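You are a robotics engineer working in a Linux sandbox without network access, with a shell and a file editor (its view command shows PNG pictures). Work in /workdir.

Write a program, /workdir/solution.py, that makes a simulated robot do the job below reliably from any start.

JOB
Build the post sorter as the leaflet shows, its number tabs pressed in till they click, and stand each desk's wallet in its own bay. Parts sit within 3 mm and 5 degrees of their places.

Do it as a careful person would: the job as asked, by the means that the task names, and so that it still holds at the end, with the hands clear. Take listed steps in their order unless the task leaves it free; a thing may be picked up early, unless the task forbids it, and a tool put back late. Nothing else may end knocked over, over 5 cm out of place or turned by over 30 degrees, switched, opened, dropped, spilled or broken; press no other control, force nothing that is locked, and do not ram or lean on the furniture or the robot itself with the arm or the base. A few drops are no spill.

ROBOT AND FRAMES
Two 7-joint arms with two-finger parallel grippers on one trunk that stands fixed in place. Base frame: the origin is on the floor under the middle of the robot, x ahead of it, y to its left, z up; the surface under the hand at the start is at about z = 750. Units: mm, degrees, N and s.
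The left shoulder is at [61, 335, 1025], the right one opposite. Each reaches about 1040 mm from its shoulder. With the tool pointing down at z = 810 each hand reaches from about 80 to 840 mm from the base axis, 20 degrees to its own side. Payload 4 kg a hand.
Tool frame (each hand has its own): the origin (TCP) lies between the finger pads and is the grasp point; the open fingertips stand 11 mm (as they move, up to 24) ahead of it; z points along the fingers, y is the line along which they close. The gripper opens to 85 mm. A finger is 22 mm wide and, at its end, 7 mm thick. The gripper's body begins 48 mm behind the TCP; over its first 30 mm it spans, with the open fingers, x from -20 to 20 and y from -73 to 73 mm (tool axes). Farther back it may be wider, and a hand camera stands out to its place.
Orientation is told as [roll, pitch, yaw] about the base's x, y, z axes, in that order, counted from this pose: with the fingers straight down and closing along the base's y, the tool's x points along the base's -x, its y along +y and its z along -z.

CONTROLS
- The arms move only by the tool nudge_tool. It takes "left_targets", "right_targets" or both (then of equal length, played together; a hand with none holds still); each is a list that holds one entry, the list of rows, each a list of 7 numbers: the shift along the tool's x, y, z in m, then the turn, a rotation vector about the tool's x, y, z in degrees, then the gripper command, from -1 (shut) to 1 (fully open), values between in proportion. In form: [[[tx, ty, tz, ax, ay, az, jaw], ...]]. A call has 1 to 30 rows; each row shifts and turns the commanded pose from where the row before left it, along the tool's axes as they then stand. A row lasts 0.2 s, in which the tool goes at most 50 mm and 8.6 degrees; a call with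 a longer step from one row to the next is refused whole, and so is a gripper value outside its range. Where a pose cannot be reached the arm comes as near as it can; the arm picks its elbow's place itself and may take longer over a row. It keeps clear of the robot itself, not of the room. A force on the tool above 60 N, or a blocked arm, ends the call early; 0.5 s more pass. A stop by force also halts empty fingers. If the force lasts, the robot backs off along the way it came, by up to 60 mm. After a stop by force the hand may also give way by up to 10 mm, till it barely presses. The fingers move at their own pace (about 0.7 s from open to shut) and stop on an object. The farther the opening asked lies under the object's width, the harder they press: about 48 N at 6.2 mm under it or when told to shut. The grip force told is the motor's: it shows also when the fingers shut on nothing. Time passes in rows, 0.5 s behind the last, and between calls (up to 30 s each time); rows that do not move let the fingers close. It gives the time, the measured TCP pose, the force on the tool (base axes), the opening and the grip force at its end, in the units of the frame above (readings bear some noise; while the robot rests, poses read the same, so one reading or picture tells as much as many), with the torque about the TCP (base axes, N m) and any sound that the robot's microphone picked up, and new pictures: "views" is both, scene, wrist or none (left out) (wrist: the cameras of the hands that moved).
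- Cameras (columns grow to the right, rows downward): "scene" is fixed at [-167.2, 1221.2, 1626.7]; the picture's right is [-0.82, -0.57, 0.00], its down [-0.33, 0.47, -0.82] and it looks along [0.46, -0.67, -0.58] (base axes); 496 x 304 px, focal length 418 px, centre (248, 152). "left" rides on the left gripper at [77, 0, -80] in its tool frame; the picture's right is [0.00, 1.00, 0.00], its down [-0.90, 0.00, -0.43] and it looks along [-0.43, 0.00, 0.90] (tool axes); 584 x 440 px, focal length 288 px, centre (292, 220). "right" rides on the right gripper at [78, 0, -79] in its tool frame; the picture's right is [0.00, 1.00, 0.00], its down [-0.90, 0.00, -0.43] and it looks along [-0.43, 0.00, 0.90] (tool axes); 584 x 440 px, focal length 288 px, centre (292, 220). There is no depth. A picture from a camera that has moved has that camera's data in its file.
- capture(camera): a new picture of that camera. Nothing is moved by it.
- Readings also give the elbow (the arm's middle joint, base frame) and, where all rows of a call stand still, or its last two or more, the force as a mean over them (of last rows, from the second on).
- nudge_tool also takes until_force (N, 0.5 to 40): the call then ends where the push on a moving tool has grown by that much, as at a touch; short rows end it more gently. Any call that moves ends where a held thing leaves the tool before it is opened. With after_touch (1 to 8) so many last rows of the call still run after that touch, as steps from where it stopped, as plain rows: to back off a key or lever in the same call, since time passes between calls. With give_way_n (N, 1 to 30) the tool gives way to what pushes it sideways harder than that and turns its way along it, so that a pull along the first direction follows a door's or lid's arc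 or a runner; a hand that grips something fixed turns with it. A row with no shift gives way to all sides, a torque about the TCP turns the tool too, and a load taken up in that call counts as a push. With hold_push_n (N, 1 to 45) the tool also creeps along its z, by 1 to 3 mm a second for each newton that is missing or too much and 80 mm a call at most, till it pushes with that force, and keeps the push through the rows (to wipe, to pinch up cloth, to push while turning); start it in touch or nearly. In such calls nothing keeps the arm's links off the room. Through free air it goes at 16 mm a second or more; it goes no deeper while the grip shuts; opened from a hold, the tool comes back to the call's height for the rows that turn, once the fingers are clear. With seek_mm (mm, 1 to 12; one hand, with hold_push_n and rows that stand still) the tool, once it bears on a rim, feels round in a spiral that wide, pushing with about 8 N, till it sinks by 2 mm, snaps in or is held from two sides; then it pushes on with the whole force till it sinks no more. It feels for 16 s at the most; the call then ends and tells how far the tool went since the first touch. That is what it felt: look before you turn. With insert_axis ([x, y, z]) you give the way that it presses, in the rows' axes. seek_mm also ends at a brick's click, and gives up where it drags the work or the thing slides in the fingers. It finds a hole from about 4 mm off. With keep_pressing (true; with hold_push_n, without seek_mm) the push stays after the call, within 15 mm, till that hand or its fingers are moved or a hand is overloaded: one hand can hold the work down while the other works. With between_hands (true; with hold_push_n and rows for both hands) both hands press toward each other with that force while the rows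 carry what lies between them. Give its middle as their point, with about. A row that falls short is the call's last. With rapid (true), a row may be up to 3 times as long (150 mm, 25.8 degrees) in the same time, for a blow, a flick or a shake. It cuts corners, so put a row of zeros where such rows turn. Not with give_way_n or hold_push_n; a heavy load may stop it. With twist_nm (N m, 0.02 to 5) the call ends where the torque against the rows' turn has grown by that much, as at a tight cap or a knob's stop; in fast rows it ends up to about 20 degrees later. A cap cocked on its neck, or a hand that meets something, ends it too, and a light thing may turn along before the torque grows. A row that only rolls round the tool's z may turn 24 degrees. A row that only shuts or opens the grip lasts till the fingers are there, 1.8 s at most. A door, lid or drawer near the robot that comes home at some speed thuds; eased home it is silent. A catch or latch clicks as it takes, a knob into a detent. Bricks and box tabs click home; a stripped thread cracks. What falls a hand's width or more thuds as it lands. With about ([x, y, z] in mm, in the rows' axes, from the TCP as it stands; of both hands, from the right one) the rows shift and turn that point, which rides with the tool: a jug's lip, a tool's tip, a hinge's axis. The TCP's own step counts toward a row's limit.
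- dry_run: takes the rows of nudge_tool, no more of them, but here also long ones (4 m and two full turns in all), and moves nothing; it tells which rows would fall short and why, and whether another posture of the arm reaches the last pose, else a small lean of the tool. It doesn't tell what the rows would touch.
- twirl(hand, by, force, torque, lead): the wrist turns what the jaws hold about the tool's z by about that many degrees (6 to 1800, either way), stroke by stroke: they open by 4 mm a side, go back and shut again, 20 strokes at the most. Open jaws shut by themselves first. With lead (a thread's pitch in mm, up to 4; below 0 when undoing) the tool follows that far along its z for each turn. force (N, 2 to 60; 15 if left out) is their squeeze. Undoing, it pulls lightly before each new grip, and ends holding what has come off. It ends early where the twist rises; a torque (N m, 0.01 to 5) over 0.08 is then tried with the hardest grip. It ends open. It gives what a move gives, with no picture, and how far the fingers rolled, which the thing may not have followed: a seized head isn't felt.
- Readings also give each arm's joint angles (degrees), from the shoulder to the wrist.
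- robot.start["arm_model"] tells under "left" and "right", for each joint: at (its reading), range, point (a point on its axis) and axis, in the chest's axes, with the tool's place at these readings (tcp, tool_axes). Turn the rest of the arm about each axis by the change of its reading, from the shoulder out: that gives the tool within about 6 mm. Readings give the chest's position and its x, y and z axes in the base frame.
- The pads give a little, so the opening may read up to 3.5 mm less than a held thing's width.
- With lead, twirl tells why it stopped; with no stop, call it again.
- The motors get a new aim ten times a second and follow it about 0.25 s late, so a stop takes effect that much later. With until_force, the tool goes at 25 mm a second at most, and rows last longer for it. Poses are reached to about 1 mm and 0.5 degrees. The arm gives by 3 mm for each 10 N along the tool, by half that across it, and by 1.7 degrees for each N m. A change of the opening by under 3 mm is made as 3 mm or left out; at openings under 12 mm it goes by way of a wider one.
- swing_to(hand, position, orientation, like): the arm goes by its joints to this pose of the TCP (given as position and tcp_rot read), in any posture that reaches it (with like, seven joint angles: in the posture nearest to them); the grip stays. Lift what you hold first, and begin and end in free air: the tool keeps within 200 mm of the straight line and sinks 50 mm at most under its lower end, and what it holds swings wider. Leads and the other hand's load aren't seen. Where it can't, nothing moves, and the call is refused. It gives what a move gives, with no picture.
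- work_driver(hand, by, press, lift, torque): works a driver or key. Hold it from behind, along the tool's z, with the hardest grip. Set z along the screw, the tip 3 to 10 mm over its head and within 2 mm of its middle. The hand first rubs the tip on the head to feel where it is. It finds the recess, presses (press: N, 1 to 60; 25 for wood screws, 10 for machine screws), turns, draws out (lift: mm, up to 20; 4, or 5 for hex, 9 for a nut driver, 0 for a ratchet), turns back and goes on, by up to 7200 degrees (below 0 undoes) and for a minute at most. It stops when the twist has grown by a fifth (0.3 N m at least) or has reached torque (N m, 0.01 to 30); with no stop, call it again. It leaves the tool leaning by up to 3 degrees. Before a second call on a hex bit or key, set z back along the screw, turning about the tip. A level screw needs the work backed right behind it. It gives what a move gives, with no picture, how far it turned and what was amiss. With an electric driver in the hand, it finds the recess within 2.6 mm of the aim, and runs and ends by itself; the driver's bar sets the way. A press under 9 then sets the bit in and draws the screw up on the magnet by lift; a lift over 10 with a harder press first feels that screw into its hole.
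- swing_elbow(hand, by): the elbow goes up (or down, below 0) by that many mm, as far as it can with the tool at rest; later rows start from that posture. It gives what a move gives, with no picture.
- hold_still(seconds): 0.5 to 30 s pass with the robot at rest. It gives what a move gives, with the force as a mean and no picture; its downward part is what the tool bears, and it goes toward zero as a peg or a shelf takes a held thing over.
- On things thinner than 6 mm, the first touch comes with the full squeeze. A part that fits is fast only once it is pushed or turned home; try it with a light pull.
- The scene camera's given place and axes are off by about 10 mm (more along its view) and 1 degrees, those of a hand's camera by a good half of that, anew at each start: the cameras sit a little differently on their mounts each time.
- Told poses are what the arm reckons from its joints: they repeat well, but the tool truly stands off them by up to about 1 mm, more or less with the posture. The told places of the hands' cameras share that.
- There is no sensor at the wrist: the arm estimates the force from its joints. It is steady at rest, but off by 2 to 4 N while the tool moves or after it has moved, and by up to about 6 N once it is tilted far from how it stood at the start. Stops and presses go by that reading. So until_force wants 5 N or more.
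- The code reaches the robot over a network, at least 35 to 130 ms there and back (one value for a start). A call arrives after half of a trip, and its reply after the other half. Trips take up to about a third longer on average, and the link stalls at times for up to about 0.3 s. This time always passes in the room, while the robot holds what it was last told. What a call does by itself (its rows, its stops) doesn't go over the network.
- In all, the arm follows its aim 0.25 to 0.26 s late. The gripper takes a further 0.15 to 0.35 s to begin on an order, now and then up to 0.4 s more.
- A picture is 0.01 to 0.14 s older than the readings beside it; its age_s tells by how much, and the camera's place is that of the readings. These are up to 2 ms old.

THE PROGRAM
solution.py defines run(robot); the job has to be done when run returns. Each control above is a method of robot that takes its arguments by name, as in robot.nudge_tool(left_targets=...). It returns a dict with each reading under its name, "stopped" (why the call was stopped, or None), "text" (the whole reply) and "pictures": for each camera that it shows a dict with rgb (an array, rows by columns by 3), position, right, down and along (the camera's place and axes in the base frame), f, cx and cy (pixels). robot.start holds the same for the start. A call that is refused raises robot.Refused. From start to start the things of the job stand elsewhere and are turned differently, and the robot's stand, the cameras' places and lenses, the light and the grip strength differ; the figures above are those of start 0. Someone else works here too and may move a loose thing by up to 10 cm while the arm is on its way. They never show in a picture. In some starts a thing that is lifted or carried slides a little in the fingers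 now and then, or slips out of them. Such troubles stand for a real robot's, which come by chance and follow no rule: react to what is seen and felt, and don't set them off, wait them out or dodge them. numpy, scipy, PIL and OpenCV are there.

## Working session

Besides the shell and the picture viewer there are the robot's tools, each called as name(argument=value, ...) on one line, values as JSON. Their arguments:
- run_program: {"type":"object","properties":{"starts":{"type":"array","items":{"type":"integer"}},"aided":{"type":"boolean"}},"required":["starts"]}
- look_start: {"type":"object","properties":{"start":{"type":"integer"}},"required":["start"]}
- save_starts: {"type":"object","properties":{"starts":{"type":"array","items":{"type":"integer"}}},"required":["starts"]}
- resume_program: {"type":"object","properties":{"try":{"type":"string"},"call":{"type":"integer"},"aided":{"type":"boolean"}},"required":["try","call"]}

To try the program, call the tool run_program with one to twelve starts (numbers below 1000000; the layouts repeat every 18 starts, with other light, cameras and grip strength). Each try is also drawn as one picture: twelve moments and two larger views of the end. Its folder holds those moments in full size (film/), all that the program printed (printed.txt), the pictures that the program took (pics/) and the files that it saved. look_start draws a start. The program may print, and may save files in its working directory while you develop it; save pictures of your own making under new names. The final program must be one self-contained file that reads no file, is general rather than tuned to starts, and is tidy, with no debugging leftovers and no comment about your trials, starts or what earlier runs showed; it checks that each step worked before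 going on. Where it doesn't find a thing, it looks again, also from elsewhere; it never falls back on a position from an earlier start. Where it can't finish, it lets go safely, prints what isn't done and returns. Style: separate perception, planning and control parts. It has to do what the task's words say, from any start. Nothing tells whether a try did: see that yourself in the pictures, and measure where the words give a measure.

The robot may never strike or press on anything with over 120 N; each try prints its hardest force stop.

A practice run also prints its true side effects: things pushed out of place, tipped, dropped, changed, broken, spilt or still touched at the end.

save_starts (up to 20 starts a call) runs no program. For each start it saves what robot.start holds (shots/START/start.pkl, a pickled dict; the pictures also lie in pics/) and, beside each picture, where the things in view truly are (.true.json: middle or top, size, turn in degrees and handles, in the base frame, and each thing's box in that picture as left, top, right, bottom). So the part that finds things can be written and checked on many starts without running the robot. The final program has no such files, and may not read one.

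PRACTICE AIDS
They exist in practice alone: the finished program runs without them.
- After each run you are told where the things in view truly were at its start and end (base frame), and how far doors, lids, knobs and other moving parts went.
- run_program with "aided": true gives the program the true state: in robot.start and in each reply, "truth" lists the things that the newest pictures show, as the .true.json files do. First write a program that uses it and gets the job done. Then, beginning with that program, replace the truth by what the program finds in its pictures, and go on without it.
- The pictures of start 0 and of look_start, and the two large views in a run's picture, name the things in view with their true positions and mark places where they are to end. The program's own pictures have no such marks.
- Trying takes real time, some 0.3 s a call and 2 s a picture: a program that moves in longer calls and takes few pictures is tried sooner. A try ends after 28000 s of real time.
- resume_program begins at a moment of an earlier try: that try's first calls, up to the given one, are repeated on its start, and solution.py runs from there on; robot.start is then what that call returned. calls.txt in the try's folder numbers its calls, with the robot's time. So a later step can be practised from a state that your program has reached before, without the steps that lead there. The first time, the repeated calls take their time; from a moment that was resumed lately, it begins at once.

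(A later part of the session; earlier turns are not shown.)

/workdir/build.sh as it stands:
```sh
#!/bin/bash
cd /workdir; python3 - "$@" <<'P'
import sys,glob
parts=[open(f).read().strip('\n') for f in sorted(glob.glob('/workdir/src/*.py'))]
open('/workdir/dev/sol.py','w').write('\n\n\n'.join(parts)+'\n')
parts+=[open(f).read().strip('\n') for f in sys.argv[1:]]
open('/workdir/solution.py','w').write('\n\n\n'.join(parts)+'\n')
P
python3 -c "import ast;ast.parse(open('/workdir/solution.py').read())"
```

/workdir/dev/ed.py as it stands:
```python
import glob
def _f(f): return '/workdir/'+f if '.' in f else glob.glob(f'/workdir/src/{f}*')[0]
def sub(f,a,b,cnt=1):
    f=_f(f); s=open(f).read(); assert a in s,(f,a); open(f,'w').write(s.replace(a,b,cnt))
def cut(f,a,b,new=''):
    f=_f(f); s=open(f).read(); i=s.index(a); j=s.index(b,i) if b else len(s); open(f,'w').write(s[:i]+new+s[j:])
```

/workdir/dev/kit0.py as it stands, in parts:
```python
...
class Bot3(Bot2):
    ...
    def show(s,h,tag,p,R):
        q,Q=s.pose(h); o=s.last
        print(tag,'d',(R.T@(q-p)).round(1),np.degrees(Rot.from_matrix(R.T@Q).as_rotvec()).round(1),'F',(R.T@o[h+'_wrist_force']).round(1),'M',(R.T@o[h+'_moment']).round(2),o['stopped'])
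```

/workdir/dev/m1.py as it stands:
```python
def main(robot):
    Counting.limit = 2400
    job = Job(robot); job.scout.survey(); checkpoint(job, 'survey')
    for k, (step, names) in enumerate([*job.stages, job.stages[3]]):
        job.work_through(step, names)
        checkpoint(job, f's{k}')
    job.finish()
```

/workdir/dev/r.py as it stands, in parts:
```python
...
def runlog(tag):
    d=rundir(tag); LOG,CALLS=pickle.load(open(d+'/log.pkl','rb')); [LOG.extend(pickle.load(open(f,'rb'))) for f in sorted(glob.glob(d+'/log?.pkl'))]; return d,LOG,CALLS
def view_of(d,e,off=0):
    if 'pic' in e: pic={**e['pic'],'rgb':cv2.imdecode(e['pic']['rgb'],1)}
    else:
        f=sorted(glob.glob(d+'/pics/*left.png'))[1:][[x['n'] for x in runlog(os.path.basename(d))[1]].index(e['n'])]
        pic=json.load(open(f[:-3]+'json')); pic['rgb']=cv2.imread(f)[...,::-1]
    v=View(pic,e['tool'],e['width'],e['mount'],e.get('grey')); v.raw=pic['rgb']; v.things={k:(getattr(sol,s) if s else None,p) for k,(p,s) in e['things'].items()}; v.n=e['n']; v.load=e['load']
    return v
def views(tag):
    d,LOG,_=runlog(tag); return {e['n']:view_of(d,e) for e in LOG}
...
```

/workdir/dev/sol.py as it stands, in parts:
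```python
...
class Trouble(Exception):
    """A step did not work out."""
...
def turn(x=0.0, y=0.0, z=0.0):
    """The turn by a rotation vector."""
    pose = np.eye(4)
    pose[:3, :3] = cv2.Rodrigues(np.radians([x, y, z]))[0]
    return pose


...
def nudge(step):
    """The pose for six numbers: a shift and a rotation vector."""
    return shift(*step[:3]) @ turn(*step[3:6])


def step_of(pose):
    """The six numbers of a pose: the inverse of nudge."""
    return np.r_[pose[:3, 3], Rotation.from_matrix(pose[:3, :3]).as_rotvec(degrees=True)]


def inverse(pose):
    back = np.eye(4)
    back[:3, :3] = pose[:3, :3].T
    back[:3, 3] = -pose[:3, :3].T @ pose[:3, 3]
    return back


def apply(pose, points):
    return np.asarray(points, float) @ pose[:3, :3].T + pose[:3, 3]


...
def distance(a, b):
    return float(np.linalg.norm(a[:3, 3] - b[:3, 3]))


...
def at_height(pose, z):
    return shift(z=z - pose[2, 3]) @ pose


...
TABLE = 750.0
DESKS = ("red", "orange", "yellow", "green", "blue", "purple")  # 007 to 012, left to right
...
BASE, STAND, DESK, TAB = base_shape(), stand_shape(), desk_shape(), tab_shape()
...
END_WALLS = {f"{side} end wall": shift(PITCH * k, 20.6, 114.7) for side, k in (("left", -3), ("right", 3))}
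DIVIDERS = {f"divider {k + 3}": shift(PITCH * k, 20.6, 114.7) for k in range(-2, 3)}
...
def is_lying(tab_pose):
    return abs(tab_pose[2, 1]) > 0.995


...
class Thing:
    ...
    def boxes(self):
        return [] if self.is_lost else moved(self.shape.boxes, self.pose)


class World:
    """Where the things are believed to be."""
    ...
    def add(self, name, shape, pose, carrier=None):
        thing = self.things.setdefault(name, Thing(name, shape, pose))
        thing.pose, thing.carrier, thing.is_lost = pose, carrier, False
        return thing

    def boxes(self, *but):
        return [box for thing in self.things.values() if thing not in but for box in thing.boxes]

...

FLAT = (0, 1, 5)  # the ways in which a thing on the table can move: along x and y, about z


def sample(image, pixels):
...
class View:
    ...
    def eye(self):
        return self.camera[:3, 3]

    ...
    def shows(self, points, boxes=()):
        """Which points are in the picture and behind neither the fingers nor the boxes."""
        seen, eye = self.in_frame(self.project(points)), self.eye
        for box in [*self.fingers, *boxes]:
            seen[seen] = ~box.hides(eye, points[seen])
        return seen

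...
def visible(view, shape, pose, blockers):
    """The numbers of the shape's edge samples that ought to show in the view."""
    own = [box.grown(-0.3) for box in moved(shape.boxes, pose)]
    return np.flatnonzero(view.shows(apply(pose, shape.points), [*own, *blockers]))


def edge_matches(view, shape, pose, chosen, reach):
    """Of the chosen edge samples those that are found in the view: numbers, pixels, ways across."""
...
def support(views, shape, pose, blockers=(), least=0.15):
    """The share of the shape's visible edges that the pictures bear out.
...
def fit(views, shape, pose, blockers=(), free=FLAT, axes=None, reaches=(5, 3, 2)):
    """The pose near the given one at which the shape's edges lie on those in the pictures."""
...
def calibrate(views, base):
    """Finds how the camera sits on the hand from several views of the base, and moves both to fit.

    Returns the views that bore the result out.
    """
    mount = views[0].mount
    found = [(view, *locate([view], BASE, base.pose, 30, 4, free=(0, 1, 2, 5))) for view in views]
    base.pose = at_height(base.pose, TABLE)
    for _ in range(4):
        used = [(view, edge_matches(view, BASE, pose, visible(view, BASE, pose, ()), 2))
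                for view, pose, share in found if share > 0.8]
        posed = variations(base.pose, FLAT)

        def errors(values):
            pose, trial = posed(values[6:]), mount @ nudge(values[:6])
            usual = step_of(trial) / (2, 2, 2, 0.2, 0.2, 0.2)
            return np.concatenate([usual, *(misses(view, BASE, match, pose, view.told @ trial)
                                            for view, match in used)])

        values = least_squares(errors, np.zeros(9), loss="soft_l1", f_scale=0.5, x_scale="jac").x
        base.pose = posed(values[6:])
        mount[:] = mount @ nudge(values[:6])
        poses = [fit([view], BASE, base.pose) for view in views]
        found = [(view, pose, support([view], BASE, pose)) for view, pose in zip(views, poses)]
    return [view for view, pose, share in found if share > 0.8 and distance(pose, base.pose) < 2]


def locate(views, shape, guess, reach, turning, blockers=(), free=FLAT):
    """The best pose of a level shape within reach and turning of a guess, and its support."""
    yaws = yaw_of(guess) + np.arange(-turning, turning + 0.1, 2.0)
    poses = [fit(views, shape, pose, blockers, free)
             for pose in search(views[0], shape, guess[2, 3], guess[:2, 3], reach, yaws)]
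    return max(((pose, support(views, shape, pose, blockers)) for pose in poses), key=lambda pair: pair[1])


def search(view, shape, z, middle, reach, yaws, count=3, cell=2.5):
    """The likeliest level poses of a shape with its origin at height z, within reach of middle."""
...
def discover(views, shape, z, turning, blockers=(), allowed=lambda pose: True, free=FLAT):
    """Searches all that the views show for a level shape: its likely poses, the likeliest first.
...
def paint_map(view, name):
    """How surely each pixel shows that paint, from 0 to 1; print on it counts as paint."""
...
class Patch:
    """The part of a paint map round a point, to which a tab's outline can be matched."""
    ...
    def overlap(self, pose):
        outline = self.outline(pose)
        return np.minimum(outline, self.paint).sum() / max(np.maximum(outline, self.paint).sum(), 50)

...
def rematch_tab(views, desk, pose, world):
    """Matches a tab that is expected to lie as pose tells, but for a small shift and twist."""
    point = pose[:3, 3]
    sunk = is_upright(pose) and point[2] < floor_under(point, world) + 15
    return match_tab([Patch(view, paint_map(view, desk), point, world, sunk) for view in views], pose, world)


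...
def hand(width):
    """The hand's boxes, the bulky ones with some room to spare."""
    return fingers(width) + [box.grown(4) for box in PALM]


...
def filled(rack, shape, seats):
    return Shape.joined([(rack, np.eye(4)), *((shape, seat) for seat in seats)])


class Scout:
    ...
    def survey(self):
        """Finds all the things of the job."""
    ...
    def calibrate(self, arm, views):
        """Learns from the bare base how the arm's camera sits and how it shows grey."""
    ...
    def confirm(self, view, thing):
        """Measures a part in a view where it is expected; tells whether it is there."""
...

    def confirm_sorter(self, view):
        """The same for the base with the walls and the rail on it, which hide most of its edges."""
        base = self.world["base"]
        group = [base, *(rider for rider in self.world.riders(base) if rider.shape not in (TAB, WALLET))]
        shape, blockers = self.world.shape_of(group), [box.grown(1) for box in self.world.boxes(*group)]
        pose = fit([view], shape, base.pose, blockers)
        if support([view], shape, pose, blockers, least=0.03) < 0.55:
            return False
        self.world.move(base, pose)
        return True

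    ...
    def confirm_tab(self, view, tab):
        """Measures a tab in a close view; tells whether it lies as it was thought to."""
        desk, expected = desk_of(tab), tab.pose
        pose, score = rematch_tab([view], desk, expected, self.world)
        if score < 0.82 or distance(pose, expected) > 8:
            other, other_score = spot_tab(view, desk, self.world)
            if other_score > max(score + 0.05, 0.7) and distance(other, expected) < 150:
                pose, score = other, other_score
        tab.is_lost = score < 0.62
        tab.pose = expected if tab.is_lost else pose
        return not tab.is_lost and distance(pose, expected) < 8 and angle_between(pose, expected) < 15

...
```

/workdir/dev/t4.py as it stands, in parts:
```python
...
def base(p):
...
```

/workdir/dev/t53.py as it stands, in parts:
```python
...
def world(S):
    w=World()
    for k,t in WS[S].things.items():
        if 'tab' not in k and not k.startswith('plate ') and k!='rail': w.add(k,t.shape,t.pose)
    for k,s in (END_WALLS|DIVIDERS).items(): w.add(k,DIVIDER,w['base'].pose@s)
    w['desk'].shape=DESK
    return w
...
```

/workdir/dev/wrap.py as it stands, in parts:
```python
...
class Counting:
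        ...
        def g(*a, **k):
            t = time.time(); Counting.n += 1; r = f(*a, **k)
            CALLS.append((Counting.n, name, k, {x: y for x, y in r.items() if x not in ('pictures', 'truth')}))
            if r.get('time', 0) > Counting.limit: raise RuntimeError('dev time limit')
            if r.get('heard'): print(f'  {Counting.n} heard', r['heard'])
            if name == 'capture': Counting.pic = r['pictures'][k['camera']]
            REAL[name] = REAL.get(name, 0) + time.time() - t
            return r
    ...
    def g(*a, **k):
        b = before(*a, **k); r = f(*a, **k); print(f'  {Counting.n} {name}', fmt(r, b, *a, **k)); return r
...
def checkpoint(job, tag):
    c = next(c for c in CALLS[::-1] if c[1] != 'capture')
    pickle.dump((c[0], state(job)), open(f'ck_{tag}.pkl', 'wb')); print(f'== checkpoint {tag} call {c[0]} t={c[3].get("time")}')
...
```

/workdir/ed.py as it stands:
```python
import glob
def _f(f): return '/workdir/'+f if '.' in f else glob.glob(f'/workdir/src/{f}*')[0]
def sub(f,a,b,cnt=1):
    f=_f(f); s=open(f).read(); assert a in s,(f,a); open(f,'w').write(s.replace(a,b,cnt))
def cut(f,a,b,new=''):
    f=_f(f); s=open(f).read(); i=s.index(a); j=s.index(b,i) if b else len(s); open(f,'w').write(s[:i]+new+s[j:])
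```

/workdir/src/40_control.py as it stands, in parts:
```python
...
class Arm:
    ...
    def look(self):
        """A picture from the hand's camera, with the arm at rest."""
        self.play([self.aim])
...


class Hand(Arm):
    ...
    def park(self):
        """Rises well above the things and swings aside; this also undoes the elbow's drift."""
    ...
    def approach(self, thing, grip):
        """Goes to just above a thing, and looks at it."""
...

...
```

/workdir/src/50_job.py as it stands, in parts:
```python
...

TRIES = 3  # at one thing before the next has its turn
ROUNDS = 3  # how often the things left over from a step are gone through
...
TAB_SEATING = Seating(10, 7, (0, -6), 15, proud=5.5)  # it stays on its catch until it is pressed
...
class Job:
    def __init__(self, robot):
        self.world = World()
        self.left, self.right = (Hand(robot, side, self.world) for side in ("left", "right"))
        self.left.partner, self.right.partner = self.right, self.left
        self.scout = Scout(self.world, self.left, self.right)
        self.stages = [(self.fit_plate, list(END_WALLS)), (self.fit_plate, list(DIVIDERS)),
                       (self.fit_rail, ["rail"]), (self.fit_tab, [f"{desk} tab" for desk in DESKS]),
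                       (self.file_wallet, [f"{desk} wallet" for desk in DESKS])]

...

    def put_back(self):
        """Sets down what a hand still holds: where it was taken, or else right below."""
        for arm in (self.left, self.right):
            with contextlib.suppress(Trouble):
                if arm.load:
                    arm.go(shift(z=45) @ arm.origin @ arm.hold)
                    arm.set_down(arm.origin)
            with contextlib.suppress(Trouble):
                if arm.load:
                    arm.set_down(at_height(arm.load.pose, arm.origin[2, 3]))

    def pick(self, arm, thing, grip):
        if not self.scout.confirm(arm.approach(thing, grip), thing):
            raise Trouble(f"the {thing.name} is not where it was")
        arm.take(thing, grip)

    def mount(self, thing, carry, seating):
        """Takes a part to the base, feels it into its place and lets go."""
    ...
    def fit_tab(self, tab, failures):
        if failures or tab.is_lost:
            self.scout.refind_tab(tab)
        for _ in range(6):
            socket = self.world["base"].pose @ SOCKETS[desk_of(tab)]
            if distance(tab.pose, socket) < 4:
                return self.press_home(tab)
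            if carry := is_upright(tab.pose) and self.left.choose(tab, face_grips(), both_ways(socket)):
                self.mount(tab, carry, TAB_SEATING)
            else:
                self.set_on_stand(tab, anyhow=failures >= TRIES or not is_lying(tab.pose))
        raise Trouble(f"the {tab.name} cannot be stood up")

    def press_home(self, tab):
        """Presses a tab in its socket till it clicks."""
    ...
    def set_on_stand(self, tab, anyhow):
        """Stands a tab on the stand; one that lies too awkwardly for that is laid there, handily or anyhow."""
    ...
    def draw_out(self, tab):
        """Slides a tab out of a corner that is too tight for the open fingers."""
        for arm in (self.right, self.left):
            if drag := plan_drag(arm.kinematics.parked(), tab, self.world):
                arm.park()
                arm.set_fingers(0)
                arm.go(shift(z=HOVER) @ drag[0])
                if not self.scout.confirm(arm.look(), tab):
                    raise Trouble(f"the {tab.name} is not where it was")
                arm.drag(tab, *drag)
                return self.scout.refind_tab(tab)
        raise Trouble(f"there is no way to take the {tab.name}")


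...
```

```bash
cd /workdir && cat > e1.py <<'EOF'
from ed import *
sub('20','''    poses = [fit(views, shape, pose, blockers, free)
             for pose in search(views[0], shape, guess[2, 3], guess[:2, 3], reach, yaws)]
''','''    heights = guess[2, 3] + np.array((0, -9, 9, -18, 18, -27, 27) if 2 in free else [0])
    poses = [fit(views, shape, pose, blockers, free)
             for z in heights for pose in search(views[0], shape, z, guess[:2, 3], reach, yaws)]
''')
sub('20','''    found = [(view, *locate([view], BASE, base.pose, 30, 4, free=(0, 1, 2, 5))) for view in views]
    base.pose = at_height(base.pose, TABLE)
    for _ in range(4):
        used = [(view, edge_matches(view, BASE, pose, visible(view, BASE, pose, ()), 2))
                for view, pose, share in found if share > 0.8]
''','''    base.pose = at_height(base.pose, TABLE)
    poses = [fit([view], BASE, locate([view], BASE, base.pose, 40, 4, free=LEVEL)[0], free=range(6))
             for view in views]
    for _ in range(4):
        used = [(view, edge_matches(view, BASE, pose, visible(view, BASE, pose, ()), 2))
                for view, pose in zip(views, poses) if support([view], BASE, pose) > 0.8]
''')
sub('20','''        found = [(view, pose, support([view], BASE, pose)) for view, pose in zip(views, poses)]
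    return [view for view, pose, share in found if share > 0.8 and distance(pose, base.pose) < 2]
''','''    return [view for view, pose in zip(views, poses)
            if support([view], BASE, pose) > 0.8 and distance(pose, base.pose) < 2]
''')
sub('20','''along x and y, about z
''','''along x and y, about z
LEVEL = (0, 1, 2, 5)  # the same and along z, as it seems to a camera that is not yet calibrated
''')
sub('45','free=(0, 1, 2, 5))','free=LEVEL)')
EOF
python e1.py && ./build.sh dev/wrap.py dev/m1.py && cd dev && cat > t58.py <<'EOF'
from r import *
rng=np.random.default_rng(int(sys.argv[1]))
V=views('026_start39'); vs=[V[n] for n in (53,56,59,62)]; m=np.eye(4)
for v in vs: v.mount=m
b=Thing('base',BASE,vs[0].things['base'][1]); t=time.time(); print(len(calibrate(vs,b)),step_of(m),time.time()-t)
for tag in sys.argv[2:]:
    d,LOG,_=runlog(tag); vs=[view_of(d,e) for e in LOG[:11]]; true=LOG[12]['things']['base'][0]; m0=LOG[12]['mount'].copy()
    err=nudge([*rng.normal(0,8,2),rng.choice([-28,28]),*rng.normal(0,.7,3)]); m=np.eye(4)
    for v in vs: v.told=v.told@m0@inverse(err); v.mount=m
    t=time.time(); g=discover(vs[:6],BASE,TABLE,180,free=LEVEL)
    pose,share=max((locate([vs[6]],BASE,g[0]@turn(z=f),45,8,(),LEVEL) for f in (0,180)),key=lambda m:m[1])
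    b=Thing('base',BASE,pose); ok=calibrate([v for v in vs if v.shows(apply(b.pose,BASE.points)).mean()>.4],b)
    print(tag,step_of(inverse(true)@g[0]).round(0),round(share,2),len(ok),step_of(err).round(1),step_of(inverse(err)@m),step_of(inverse(true)@b.pose)[[0,1,5]],round(time.time()-t))
EOF
export OMP_NUM_THREADS=1; (python t58.py 1 026_start36 026_start37 026_start38 026_start40 026_start41 022_start24 022_start26 022_start27 > /tmp/a.txt 2>&1 & python t58.py 2 026_start42 026_start43 026_start44 026_start45 026_start46 026_start47 022_start29 022_start30 > /tmp/b.txt 2>&1; wait); cat /tmp/a.txt /tmp/b.txt | head -40
```

```text
4 [-3.7  -0.81 14.03  0.16  0.31  0.43] 5.32392430305481
026_start36 [-10.   9. -25.   0.   0.   0.] 0.97 11 [  2.8   6.6 -28.   -0.9   0.6   0.3] [ 0.  0.  0.  0. -0. -0.] [-0. -0.  0.] 20
026_start37 [  2.  -3. -28.   0.   0.  -0.] 0.98 10 [ -4.3   4.6 -28.    0.3   0.2   0. ] [ 0. -0. -0. -0. -0.  0.] [-0.  0. -0.] 19
026_start38 [ -8.  -7. -28.   0.   0.  -0.] 0.98 10 [  4.4  -5.9 -28.   -0.3   0.4   0. ] [ 0.  0.  0.  0. -0. -0.] [-0.  0.  0.] 19
026_start40 [ 0. -3. 29.  0.  0. -0.] 0.99 10 [-2.3 -6.3 28.  -0.2  0.  -0.2] [ 0.  0. -0.  0. -0.  0.] [ 0.  0. -0.] 19
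026_start41 [-11.  22.  28.   0.   0.  -0.] 0.93 11 [10.4  8.1 28.  -1.3 -0.1 -0.3] [-0.  0.  0.  0.  0.  0.] [0. 0. 0.] 20
022_start24 [ 4. -6. 31.  0.  0. -0.] 0.93 11 [ 1.7  1.7 28.   1.5 -0.8 -0.3] [-0.  0. -0.  0.  0. -0.] [ 0. -0.  0.] 21
022_start26 [ -7.   3. -29.   0.   0.   0.] 0.96 11 [ 16.3   5.2 -28.   -0.4  -1.2   0.1] [-0.  0.  0.  0.  0. -0.] [0. 0. 0.] 21
022_start27 [ 14.   1. -23.   0.   0.  -1.] 0.98 10 [  0.9  -9.8 -28.   -0.5  -0.1  -0.7] [-0.  0. -0.  0.  0.  0.] [ 0.  0. -0.] 18
4 [-3.7  -0.81 14.03  0.16  0.31  0.43] 5.374302864074707
026_start42 [-13.   8. -22.   0.   0.   1.] 0.87 11 [  1.5  -4.2 -28.   -1.7   1.3   0.8] [-0.  0.  0.  0.  0. -0.] [0. 0. 0.] 20
026_start43 [12. -6. 28.  0.  0.  1.] 1.0 11 [-2.6  6.2 28.   0.2 -0.4  0.7] [-0. -0. -0. -0.  0.  0.] [-0. -0.  0.] 21
026_start44 [ 3. -2. 29.  0.  0.  0.] 0.99 11 [-2.5 -2.6 28.   0.3 -0.1  0.4] [-0. -0.  0. -0.  0. -0.] [0. 0. 0.] 20
026_start45 [-11.   3.  24.   0.   0.  -0.] 0.96 10 [-4.9  1.  28.  -0.6  0.6  0.1] [ 0.  0.  0.  0.  0. -0.] [-0. -0.  0.] 19
026_start46 [-14.   7.  28.   0.   0.  -1.] 0.96 11 [ 2.6  3.3 28.   0.5  1.4 -1.1] [-0.   -0.01 -0.   -0.    0.    0.  ] [ 0. -0.  0.] 20
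026_start47 [ 15. -20. -25.   0.   0.   1.] 0.98 11 [-13.8 -12.  -28.    0.6   0.1   0.8] [ 0. -0.  0. -0. -0.  0.] [-0. -0. -0.] 20
022_start29 [ -9.  -3. -28.   0.   0.  -1.] 0.98 11 [  5.8   1.7 -28.   -0.1   0.6  -0.8] [-0.   -0.01  0.   -0.    0.   -0.  ] [-0.  0.  0.] 21
022_start30 [ 11. -12. -32.   0.   0.  -1.] 0.97 11 [ -3.4   1.9 -28.    1.3  -0.5  -0.8] [ 0. -0.  0. -0. -0.  0.] [ 0.  0. -0.] 20
```

```bash
cd /workdir; grep -n "checkpoint" runs/026_start38/trace.txt; awk '/checkpoint s2/{f=1} f' runs/026_start38/trace.txt | grep -v swing | cut -c1-150 | head -60; echo ...; tail -50 runs/026_start38/trace.txt | grep -v swing| cut -c1-150 | head -34
```

```text
3:== checkpoint survey call 66 t=135.4
17:== checkpoint s0 call 103 t=200.2
48:== checkpoint s1 call 192 t=328.7
55:== checkpoint s2 call 216 t=370.1
191:== checkpoint s3 call 760 t=1469.1
229:== checkpoint s4 call 864 t=1681.6
== checkpoint s2 call 216 t=370.1
  225 confirm red tab False [0.0, 0.0, 0.0, 0.0, 0.0, 0.0] sup 0.23
red tab: the red tab is not where it was
  244 study 3 views score 0.85
  244 refind_tab red tab at [490.5, 1.9, 757.0] up [0. 1. 0.]
  250 confirm red tab False [0.0, 0.0, 0.0, 0.0, 0.0, 0.0] sup 0.18
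red tab: the red tab is not where it was
  269 study 3 views score 0.84
  269 refind_tab red tab at [490.5, 1.9, 757.0] up [0. 1. 0.]
  275 confirm red tab False [0.0, 0.0, 0.0, 0.0, 0.0, 0.0] sup 0.28
red tab: the red tab is not where it was
  282 confirm orange tab True [-0.2, 0.0, 0.2, 0.0, 0.3, 0.0] sup 0.76
  284 take orange tab left tilt 0 w 31.3/31.0 cost 4 off [0.6, 0.0, -0.3, 0.0, -0.1, -0.0] t=524
  292 lower above 0.0 err [-0.0, -0.0, 0.8, -0.0, 0.0, -0.0] F [0.8, -2.0, 0.8] 
  298 confirm orange tab False [0.0, 0.0, 0.0, 0.0, 0.0, 0.0] sup 0.62
orange tab: the orange tab is not where it was
  312 study 3 views score 0.83
  312 refind_tab orange tab at [307.2, 109.3, 770.0] up [0. 1. 0.]
  316 confirm orange tab True [0.1, 0.0, -0.3, -0.0, -0.3, -0.0] sup 0.87
  318 take orange tab left tilt 35 w 34.0/34.0 cost 0 off [-0.3, 0.0, -0.4, 0.0, 0.1, 0.0] t=597
  323 lower above -0.7 err [0.2, -0.0, -0.6, -0.3, 0.1, 0.2] F [0.9, 1.1, 3.9] 
  329 confirm orange tab True [0.2, -0.0, 0.0, 0.0, 0.0, 0.2] sup 0.95
  331 take orange tab left tilt 0 w 13.9/14.0 cost 0 off [0.3, 0.0, -0.0, 0.0, -0.2, 0.0] t=625
  336 confirm_sorter True [0.2, -0.1, 0.0, 0.0, 0.0, -0.0]
  338 lower above 2.8 err [0.4, -0.4, 2.8, -0.2, 0.0, -0.1] F [0.0, 0.8, 2.7] 
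  346 press 25 above 2.2 
  349 heard snap
  352 press 45 above 1.2 snap
  355 confirm_sorter True [-0.3, 0.2, 0.0, 0.0, 0.0, 0.0]
  355 confirm orange tab True [-0.6, 0.4, 0.0, 0.0, 0.0, -0.9] sup 0.89
  361 confirm yellow tab True [-0.5, 0.0, 0.0, -0.0, -0.8, -0.0] sup 0.84
  363 take yellow tab left tilt 35 w 34.0/34.0 cost 0 off [0.2, -0.0, 0.1, 0.0, 0.2, 0.0] t=671
  370 lower above -0.1 err [0.2, -0.1, 0.0, 0.2, -0.0, -0.1] F [0.6, 0.6, 2.9] 
  376 confirm yellow tab False [0.0, 0.0, 0.0, 0.0, 0.0, 0.0] sup 0.53
yellow tab: the yellow tab is not where it was
  390 study 3 views score 0.85
  390 refind_tab yellow tab at [296.8, 174.9, 770.0] up [0. 1. 0.]
  394 confirm yellow tab False [0.0, 0.0, 0.0, 0.0, 0.0, 0.0] sup 0.56
yellow tab: the yellow tab is not where it was
  408 study 3 views score 0.85
  408 refind_tab yellow tab at [296.7, 174.9, 770.0] up [0. 1. 0.]
  412 confirm yellow tab True [0.3, 0.0, -0.7, 0.0, -0.6, -0.0] sup 0.57
  414 take yellow tab left tilt 45 w 34.0/34.0 cost 0 off [-0.0, -0.0, -0.3, -0.0, -0.3, 0.0] t=782
  420 lower above -1.0 err [-0.1, -0.5, -1.1, 0.3, -0.3, 0.1] F [0.2, 0.4, 2.6] 
  426 confirm yellow tab True [0.1, -0.6, 0.0, 0.0, 0.0, -0.0] sup 0.79
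  428 take yellow tab left tilt 0 w 13.9/14.0 cost 0 off [0.7, 0.0, 0.2, 0.0, -0.1, 0.0] t=806
  434 confirm_sorter True [0.7, 0.2, 0.0, 0.0, 0.0, -0.1]
  436 lower above 2.8 err [-0.2, 0.5, 2.8, -0.0, -0.1, -0.3] F [0.1, -1.5, 3.5] 
  442 heard snap
  444 press 25 above 1.2 snap
  447 confirm_sorter True [0.1, 0.1, 0.0, 0.0, 0.0, -0.0]
  447 confirm yellow tab True [0.4, 0.1, 0.0, 0.0, 0.0, 0.3] sup 0.97
  454 confirm green tab True [0.6, 0.0, -0.0, -0.0, 0.4, 0.0] sup 0.77
  456 take green tab left tilt 24 w 30.8/31.0 cost 4 off [-0.4, 0.0, 0.1, 0.0, -0.0, -0.0] t=852
  461 lower above -0.2 err [0.6, -0.2, 0.3, 0.1, 0.3, -0.0] F [-0.6, 0.1, 3.3] 
  471 confirm green tab True [0.5, 0.0, 0.6, 0.0, 0.3, 0.0] sup 0.94
  473 take green tab left tilt 35 w 34.0/34.0 cost 0 off [0.4, -0.0, -0.3, 0.0, 0.1, 0.0] t=885
  479 lower above 0.3 err [-0.1, 0.2, 0.4, -0.1, -0.1, -0.1] F [0.0, 0.5, 3.9] 
  485 confirm green tab True [-0.3, 0.0, 0.0, 0.0, 0.0, 0.5] sup 0.72
  487 take green tab left tilt 0 w 13.9/14.0 cost 0 off [-0.2, 0.0, -0.2, 0.0, -0.2, 0.0] t=916
...
  1202 refind_tab red tab at [296.0, 175.2, 783.5] up [0. 0. 1.]
  1205 confirm red tab True [0.3, -0.4, 0.0, 0.0, 0.0, -0.2] sup 0.77
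  1207 take red tab left tilt 12 w 34.0/34.0 cost 0 off [-0.0, 0.0, 0.3, -0.0, -0.0, 0.0] t=2184
  1213 lower above 0.1 err [-0.1, -0.0, 0.1, -0.1, -0.1, -0.1] F [-0.3, 0.5, 3.0] 
  1218 confirm red tab True [-0.3, -0.3, 0.0, 0.0, 0.0, -0.1] sup 0.73
  1220 take red tab left tilt 12 w 34.0/34.0 cost 0 off [0.1, 0.0, -0.5, -0.0, -0.1, -0.0] t=2205
  1225 lower above -0.2 err [0.1, 0.5, -0.2, 0.1, 0.2, -0.0] F [1.1, 1.2, 3.0] 
  1230 confirm red tab True [-0.0, 0.7, 0.0, 0.0, 0.0, -0.7] sup 0.73
  1232 take red tab left tilt 12 w 34.0/34.0 cost 0 off [0.2, -0.0, 0.4, -0.0, -0.0, -0.0] t=2220
  1238 lower above 0.0 err [-0.0, -0.2, 0.0, 0.0, 0.1, 0.1] F [0.3, 1.0, 4.6] 
  1243 confirm red tab True [-0.1, -0.1, 0.0, 0.0, 0.0, -0.3] sup 0.71
  1245 take red tab left tilt 12 w 34.0/34.0 cost 0 off [0.1, -0.0, -0.3, 0.0, 0.0, 0.0] t=2235
  1251 lower above -0.2 err [0.2, -0.3, -0.2, -0.0, 0.1, -0.0] F [-0.2, -0.6, 5.1] 
  1256 confirm red tab True [0.2, -0.5, 0.0, 0.0, 0.0, 0.3] sup 0.64
  1258 take red tab left tilt 12 w 34.0/34.0 cost 0 off [0.6, -0.0, -0.6, 0.0, 0.0, 0.0] t=2251
  1264 lower above -0.1 err [-0.1, -0.4, -0.1, -0.0, -0.2, -0.0] F [0.3, -0.6, 2.3] 
  1269 confirm red tab True [0.0, -0.2, 0.0, 0.0, 0.0, 0.2] sup 0.78
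  1271 take red tab left tilt 12 w 34.0/34.0 cost 0 off [-0.1, 0.0, -0.2, 0.0, 0.1, 0.0] t=2267
  1277 lower above 0.1 err [0.7, 0.2, 0.1, 0.0, -0.1, 0.0] F [-0.1, 0.2, 2.7] 
red tab: the red tab cannot be stood up
  1283 refind_tab red tab at [296.5, 175.5, 783.5] up [0. 0. 1.]
  1287 confirm red tab True [0.7, 0.0, 0.0, 0.0, 0.0, 0.0] sup 0.74
  1289 take red tab left tilt 12 w 34.0/34.0 cost 0 off [0.4, 0.0, -0.4, -0.0, 0.1, 0.0] t=2298
  1295 lower above 0.0 err [-0.2, -0.2, -0.0, -0.1, -0.4, -0.3] F [-0.6, 0.0, 2.3] 
  1301 confirm red tab True [-0.3, -0.8, 0.0, 0.0, 0.0, -0.4] sup 0.60
  1303 take red tab left tilt 12 w 34.0/34.0 cost 0 off [-0.1, -0.0, 0.5, -0.0, -0.3, -0.0] t=2321
  1308 lower above -0.1 err [0.1, 0.1, -0.1, -0.2, -0.2, -0.3] F [0.5, -0.3, 3.7] 
  1313 confirm red tab True [0.0, -0.2, 0.0, 0.0, 0.0, -0.1] sup 0.69
  1315 take red tab left tilt 12 w 34.0/34.0 cost 0 off [0.1, 0.0, -0.4, -0.0, -0.1, -0.0] t=2336
  1320 lower above 0.2 err [-0.1, -0.8, 0.2, 0.1, -0.1, -0.3] F [0.3, 0.2, 2.2] 
  1325 confirm red tab True [0.2, -0.1, 0.0, 0.0, 0.0, -0.9] sup 0.74
  1327 take red tab left tilt 12 w 34.0/34.0 cost 0 off [-0.1, 0.0, -0.6, 0.0, 0.0, 0.0] t=2352
  1332 lower above -0.2 err [-0.1, -0.5, -0.2, -0.0, -0.1, -0.3] F [-0.4, -0.1, 3.9] 
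  1337 confirm red tab True [-0.0, -0.8, 0.0, 0.0, 0.0, 0.8] sup 0.65
```

```bash
cd /workdir/dev && python r.py 026_start38 3 2 tab 298:170,130,420,340 376:170,130,420,340 394:170,130,420,340 412:170,130,420,340 316:170,130,420,340 1218:170,130,420,340; awk '/checkpoint s4/{f=1} f' ../runs/026_start38/trace.txt | grep -v swing | cut -c1-150 | head -24
```

```text
== checkpoint s4 call 864 t=1681.6
  877 study 3 views score 0.84
  877 refind_tab red tab at [490.6, 2.2, 757.0] up [0. 1. 0.]
  883 confirm red tab True [0.1, 0.0, 0.2, -0.0, -0.5, -0.0] sup 0.67
  885 take red tab left tilt 35 w 34.0/34.0 cost 0 off [-0.4, 0.0, 0.1, -0.0, -0.1, 0.0] t=1724
  890 lower above -0.2 err [0.4, 0.7, -0.2, 0.2, -0.1, -0.0] F [-0.2, 0.4, 4.5] 
  897 confirm red tab True [0.0, 0.3, 0.0, 0.0, 0.0, -0.7] sup 0.80
  899 take red tab left tilt 35 w 34.0/34.0 cost 0 off [0.1, 0.0, 0.2, 0.0, 0.1, -0.0] t=1752
  904 lower above 0.0 err [0.1, 0.4, -0.0, 0.1, -0.1, 0.2] F [1.3, 0.4, 3.5] 
  909 confirm red tab True [0.2, 0.6, 0.0, 0.0, 0.0, 0.8] sup 0.78
  911 take red tab left tilt 12 w 34.0/34.0 cost 0 off [-0.3, 0.0, 0.2, -0.0, -0.0, 0.0] t=1768
  916 lower above 0.0 err [0.2, -0.0, -0.0, 0.1, 0.0, 0.1] F [-0.5, -0.5, 3.1] 
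  921 confirm red tab True [0.5, 0.2, 0.0, 0.0, 0.0, -0.5] sup 0.74
  923 take red tab left tilt 12 w 34.0/34.0 cost 0 off [-0.0, 0.0, 0.6, 0.0, 0.1, -0.0] t=1783
  929 lower above 0.2 err [0.2, -0.1, 0.2, -0.1, -0.0, 0.1] F [0.1, -0.3, 3.3] 
  934 confirm red tab True [0.5, -0.1, 0.0, 0.0, 0.0, 0.4] sup 0.72
  936 take red tab left tilt 12 w 34.0/34.0 cost 0 off [0.0, 0.0, 0.2, 0.0, 0.0, 0.0] t=1799
  942 lower above 0.2 err [0.0, -0.5, 0.2, -0.0, 0.0, 0.1] F [0.5, 1.1, 4.2] 
  947 confirm red tab True [0.2, -0.7, 0.0, 0.0, 0.0, 0.4] sup 0.72
  949 take red tab left tilt 12 w 34.0/34.0 cost 0 off [0.9, -0.0, -0.3, 0.0, 0.0, 0.0] t=1814
  955 lower above 0.1 err [0.1, -0.0, 0.1, -0.1, -0.0, 0.1] F [0.3, -0.9, 3.4] 
red tab: the red tab cannot be stood up
  960 refind_tab red tab at [296.4, 175.0, 783.5] up [0. 0. 1.]
  964 confirm red tab True [0.1, 0.2, 0.0, 0.0, 0.0, 0.2] sup 0.80
```

View /workdir/v/a.png

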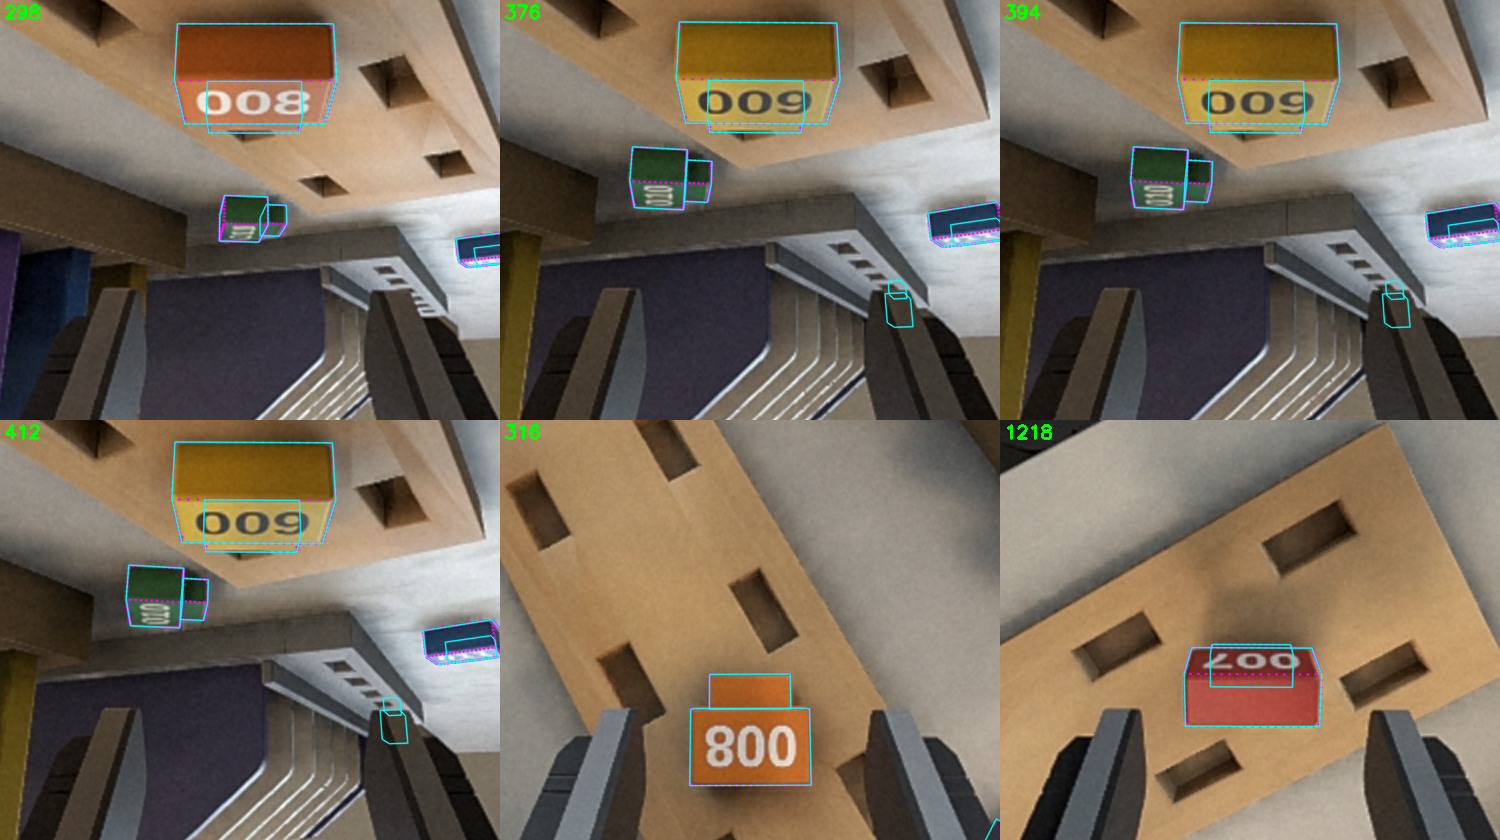

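```bash
cd /workdir/dev && cat > t59.py <<'EOF'
from r import *
def world_of(v):
    w=World()
    for k,(s,p) in v.things.items(): w.add(k,s,p)
    return w
if __name__=='__main__':
  d,LOG,_=runlog(sys.argv[1]); L={e['n']:e for e in LOG}; ims=[]
  for a in sys.argv[2:]:
    n,desk=a.split(':'); v=view_of(d,L[int(n)]); w=world_of(v); p=w[desk+' tab'].pose; paint=paint_map(v,desk)
    P=Patch(v,paint,p[:3,3],w); q,s=rematch_tab([v],desk,p,w)
    others=[box for thing in w.things.values() if thing.shape is not TAB for box in thing.boxes]
    print(a,'score',round(s,2),'overlap',round(P.overlap(p),2),round(P.overlap(q),2),'sup',round(support([v],TAB,p,others),2),round(support([v],TAB,q,others),2),step_of(inverse(p)@q).round(1),'faint',round(v.faint,1))
    m=np.zeros(paint.shape+(3,),np.uint8); m[...,1]=paint*255; m[P.pixels[:,1].astype(int),P.pixels[:,0].astype(int),2]=255
    ims+=[np.hstack([v.raw[...,::-1],m])[::1,::1]]
  show([cv2.resize(i,None,fx=.6,fy=.6,interpolation=cv2.INTER_AREA) for i in ims],2)
EOF
python t59.py 026_start38 298:orange 376:yellow 394:yellow 412:yellow 225:red 250:red | head
```

```text
298:orange score 0.55 overlap 0.54 0.59 sup 0.62 0.51 [0.5 0.  2.3 0.  2.  0. ] faint 1.9
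376:yellow score 0.62 overlap 0.67 0.68 sup 0.53 0.56 [ 0.6  0.  -0.2  0.   0.3  0. ] faint 1.8
394:yellow score 0.61 overlap 0.67 0.67 sup 0.56 0.54 [ 0.1  0.  -0.1  0.   0.1  0. ] faint 1.8
412:yellow score 0.62 overlap 0.69 0.68 sup 0.58 0.57 [ 0.3  0.  -0.7  0.  -0.6 -0. ] faint 1.8
225:red score 0.19 overlap 0.24 0.22 sup 0.23 0.15 [ -2.8   0.    0.5   0.  -10.3  -0. ] faint 1.4
250:red score 0.35 overlap 0.34 0.32 sup 0.18 0.38 [-0.2  0.   1.  -0.  -1.8 -0. ] faint 1.4
```

View /workdir/v/a.png

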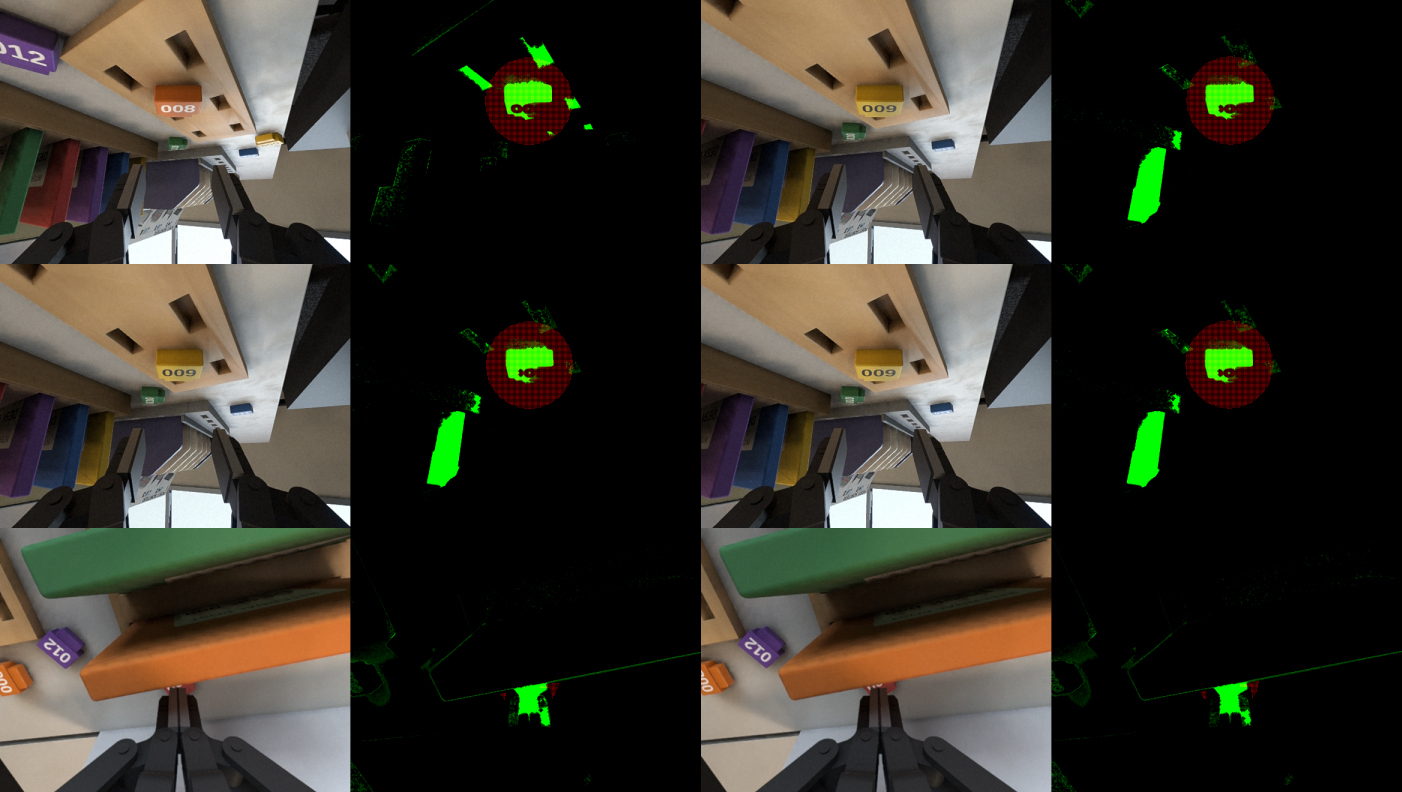

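```bash
cd /workdir && cat > e2.py <<'EOF'
from ed import *
sub('45','''        tab.is_lost = score < 0.62
        tab.pose = expected if tab.is_lost else pose
''','''        tab.is_lost = score < (0.45 if distance(pose, expected) < 3 else 0.62)  # glare may pale a face
        tab.pose = expected if score < 0.62 else pose
''')
sub('45','''    def confirm_sorter(self, view):''','''    def check_unmoved(self, view, thing):
        """The last look before the fingers go down; where the thing is hidden, their touch has to tell."""
        is_in_view = view.shows(apply(thing.pose, thing.shape.points), self.world.boxes(thing)).mean() > 0.3
        if (is_in_view or thing.shape is not TAB) and not self.confirm(view, thing):
            raise Trouble(f"the {thing.name} is not where it was")

    def confirm_sorter(self, view):''')
sub('50','''        if not self.scout.confirm(arm.approach(thing, grip), thing):
            raise Trouble(f"the {thing.name} is not where it was")
''','''        self.scout.check_unmoved(arm.approach(thing, grip), thing)
''')
sub('50','''                if not self.scout.confirm(arm.look(), tab):
                    raise Trouble(f"the {tab.name} is not where it was")
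''','''                self.scout.check_unmoved(arm.look(), tab)
''')
cut('50','''        self.stages = [''','''    def put_back(self):''','''        self.to_do = [*END_WALLS, *DIVIDERS, "rail", *TABS, *WALLETS]

    def do(self):
        """Takes the leaflet's steps in turn."""
        self.scout.survey()
        self.work_through(self.fit_plate, END_WALLS)
        self.work_through(self.fit_plate, DIVIDERS)
        self.work_through(self.fit_rail, ["rail"])
        self.work_through(self.fit_tab, TABS)
        # A tab that the wallets in their rack shut in gets another turn; its own bay stays free for the hand.
        self.work_through(self.file_wallet, [name for name, tab in zip(WALLETS, TABS) if tab not in self.to_do])
        self.work_through(self.fit_tab, TABS)
        self.work_through(self.file_wallet, WALLETS)

    def finish(self):
        """Leaves the hands empty and clear, and tells what is not done."""
        self.put_back()
        for arm in (self.left, self.right):
            with contextlib.suppress(Trouble):
                arm.park()
        print(f"Not in place: {', '.join(self.to_do)}." if self.to_do else "The sorter is built and filled.")

    def work_through(self, step, names):
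        """Does the step for each of the things and strikes them off; what fails gets further turns."""
        failures = dict.fromkeys(names, 0)
        for name in [name for _ in range(ROUNDS) for name in names for _ in range(TRIES)]:
            if name in self.to_do:
                try:
                    step(self.world[name], failures[name])
                    self.to_do.remove(name)
                except Trouble as trouble:
                    print(f"{name}: {trouble}")
                    failures[name] += 1
                    self.put_back()

''')
sub('50','''TRIES = 3  #''','''TABS = [f"{desk} tab" for desk in DESKS]
WALLETS = [f"{desk} wallet" for desk in DESKS]
TRIES = 3  #''')
sub('50','''                self.mount(tab, carry, TAB_SEATING)
            else:
                self.set_on_stand(tab, anyhow=failures >= TRIES or not is_lying(tab.pose))
''','''                self.mount(tab, carry, TAB_SEATING)
                return self.press_home(tab)
            self.set_on_stand(tab, anyhow=failures >= TRIES or not is_lying(tab.pose))
''')
EOF
cat ed.py; python e2.py; sed -n 25,75p src/50_job.py | head -5; cat > dev/m1.py <<'EOF'
def staged(job):
    wt = job.work_through; k = [0]
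    def g(step, names):
        if not k[0]: checkpoint(job, 'survey')
        wt(step, names); checkpoint(job, f's{k[0]}'); k[0] += 1
    job.work_through = g
def main(robot):
    Counting.limit = 2400
    job = Job(robot); staged(job); job.do(); job.finish()
EOF
./build.sh dev/wrap.py dev/m1.py; cd dev; cat t55.py; python t55.py '19' | head -20;  python t55.py '21' | head; python t55.py '22' | head -30; python t55.py '26' | head -30
```

```text
import glob
def _f(f): return '/workdir/'+f if '.' in f else glob.glob(f'/workdir/src/{f}*')[0]
def sub(f,a,b,cnt=1):
    f=_f(f); s=open(f).read(); assert a in s,(f,a); open(f,'w').write(s.replace(a,b,cnt))
def cut(f,a,b,new=''):
    f=_f(f); s=open(f).read(); i=s.index(a); j=s.index(b,i) if b else len(s); open(f,'w').write(s[:i]+new+s[j:])
TAB_SEATING = Seating(10, 7, (0, -6), 15, proud=5.5)  # it stays on its catch until it is pressed
WALLET_SEATING = Seating(95.2, 22, (PITCH / 2, 0), 7, proud=22, leeway=16)


class Job:
from r import *
import re
for d in sorted(glob.glob('/workdir/runs/0'+sys.argv[1]+'*')):
    try: C=pickle.load(open(d+'/log.pkl','rb'))[1]
    except Exception: continue
    C={c[0]:c for c in C}; T=open(d+'/trace.txt').read().split('\n'); takes=sum(' take ' in l and 'tilt' in l for l in T)
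    for i,l in enumerate(T):
        if 'slipped' not in l: continue
        m=next(m for x in T[:i][::-1] if (m:=re.match(r'  (\d+) take (.*) (left|right) tilt (\d+)',x))); n0=int(m[1]); h=m[3]; n=n0
        while C[n][1]=='capture' or (C[n][3][h+'_finger_force']>8 and C[n][3][h+'_width']>1.5): n+=1
        a,b=C[n0][3],C[n][3]
        print(d[-11:],m[2],'tilt',m[4],'F',a[h+'_finger_force'],'calls',n-n0,'dt',round(b['time']-a['time'],1),'moved',np.subtract(b[h+'_position'],a[h+'_position']).round(),'w',a[h+'_width'],b[h+'_width'],b[h+'_finger_force'],'left the tool' in (b['stopped'] or ''),b.get('heard',''))
021_start21 blue tab tilt 0 F 30.2 calls 2 dt 3.3 moved [ 2. 30. 66.] w 13.9 5.4 0.1 True 
021_start21 orange tab tilt 0 F 29.4 calls 2 dt 3.1 moved [ 1. 51. 64.] w 13.9 5.4 0.0 True 
022_start27 divider 3 tilt 0 F 35.2 calls 1 dt 1.5 moved [  0.   0. 126.] w 4.1 0.0 31.7 True 
022_start30 rail tilt 0 F 35.1 calls 1 dt 1.3 moved [  0.   1. 125.] w 12.2 4.2 0.1 True 
022_start30 orange tab tilt 35 F 36.8 calls 4 dt 16.2 moved [31. 59. 32.] w 33.8 24.7 0.1 True 
022_start30 purple tab tilt 0 F 33.2 calls 2 dt 4.3 moved [14. 75. 65.] w 14.1 5.3 0.0 True 
022_start31 divider 4 tilt 0 F 39.8 calls 1 dt 1.6 moved [ -0.   0. 126.] w 4.0 0.0 35.6 True 
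022_start31 rail tilt 0 F 33.1 calls 1 dt 1.2 moved [ 0.  0. 95.] w 11.9 4.0 0.1 True 
022_start31 orange tab tilt 0 F 32.0 calls 2 dt 2.9 moved [  6. 137.  64.] w 13.9 5.6 0.0 True 
022_start31 yellow tab tilt 35 F 42.4 calls 1 dt 1.1 moved [ 0.  0. 52.] w 34.0 34.0 0.5 False 
022_start31 green tab tilt 45 F 42.9 calls 2 dt 7.4 moved [ -6. -45. 139.] w 34.0 24.4 0.1 True thud
022_start33 left end wall tilt 0 F 47.7 calls 1 dt 1.6 moved [ -0.   0. 122.] w 6.0 0.0 39.4 True 
022_start33 red tab tilt 0 F 30.1 calls 2 dt 3.5 moved [  2. 108. 125.] w 13.9 6.7 0.1 True thud
022_start34 purple tab tilt 35 F 32.6 calls 1 dt 1.2 moved [ 0. -0. 52.] w 34.0 25.6 0.2 True 
022_start34 blue wallet tilt 15 F 13.6 calls 1 dt 1.4 moved [ 0.  0. 88.] w 13.6 10.0 0.1 True 
026_start36 orange tab tilt 0 F 28.2 calls 2 dt 2.6 moved [  9. 113.  64.] w 14.0 5.6 0.1 True 
026_start43 divider 2 tilt 0 F 39.6 calls 1 dt 1.6 moved [  0.   0. 132.] w 4.0 0.0 35.2 True 
026_start43 rail tilt 0 F 33.2 calls 1 dt 1.7 moved [  0.   0. 136.] w 12.0 4.0 0.0 True 
026_start43 blue wallet tilt 0 F 18.3 calls 1 dt 1.4 moved [ 0.  0. 89.] w 13.6 10.0 0.1 True 
026_start43 blue wallet tilt 0 F 17.2 calls 1 dt 1.4 moved [-0.  0. 88.] w 13.6 9.2 0.0 True 
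026_start44 green tab tilt 35 F 37.1 calls 4 dt 6.3 moved [ 42.  21. 208.] w 34.0 24.8 0.0 True thud
026_start47 green tab tilt 0 F 30.3 calls 2 dt 5.2 moved [ 24. 329.  64.] w 14.0 6.0 0.1 True 
```

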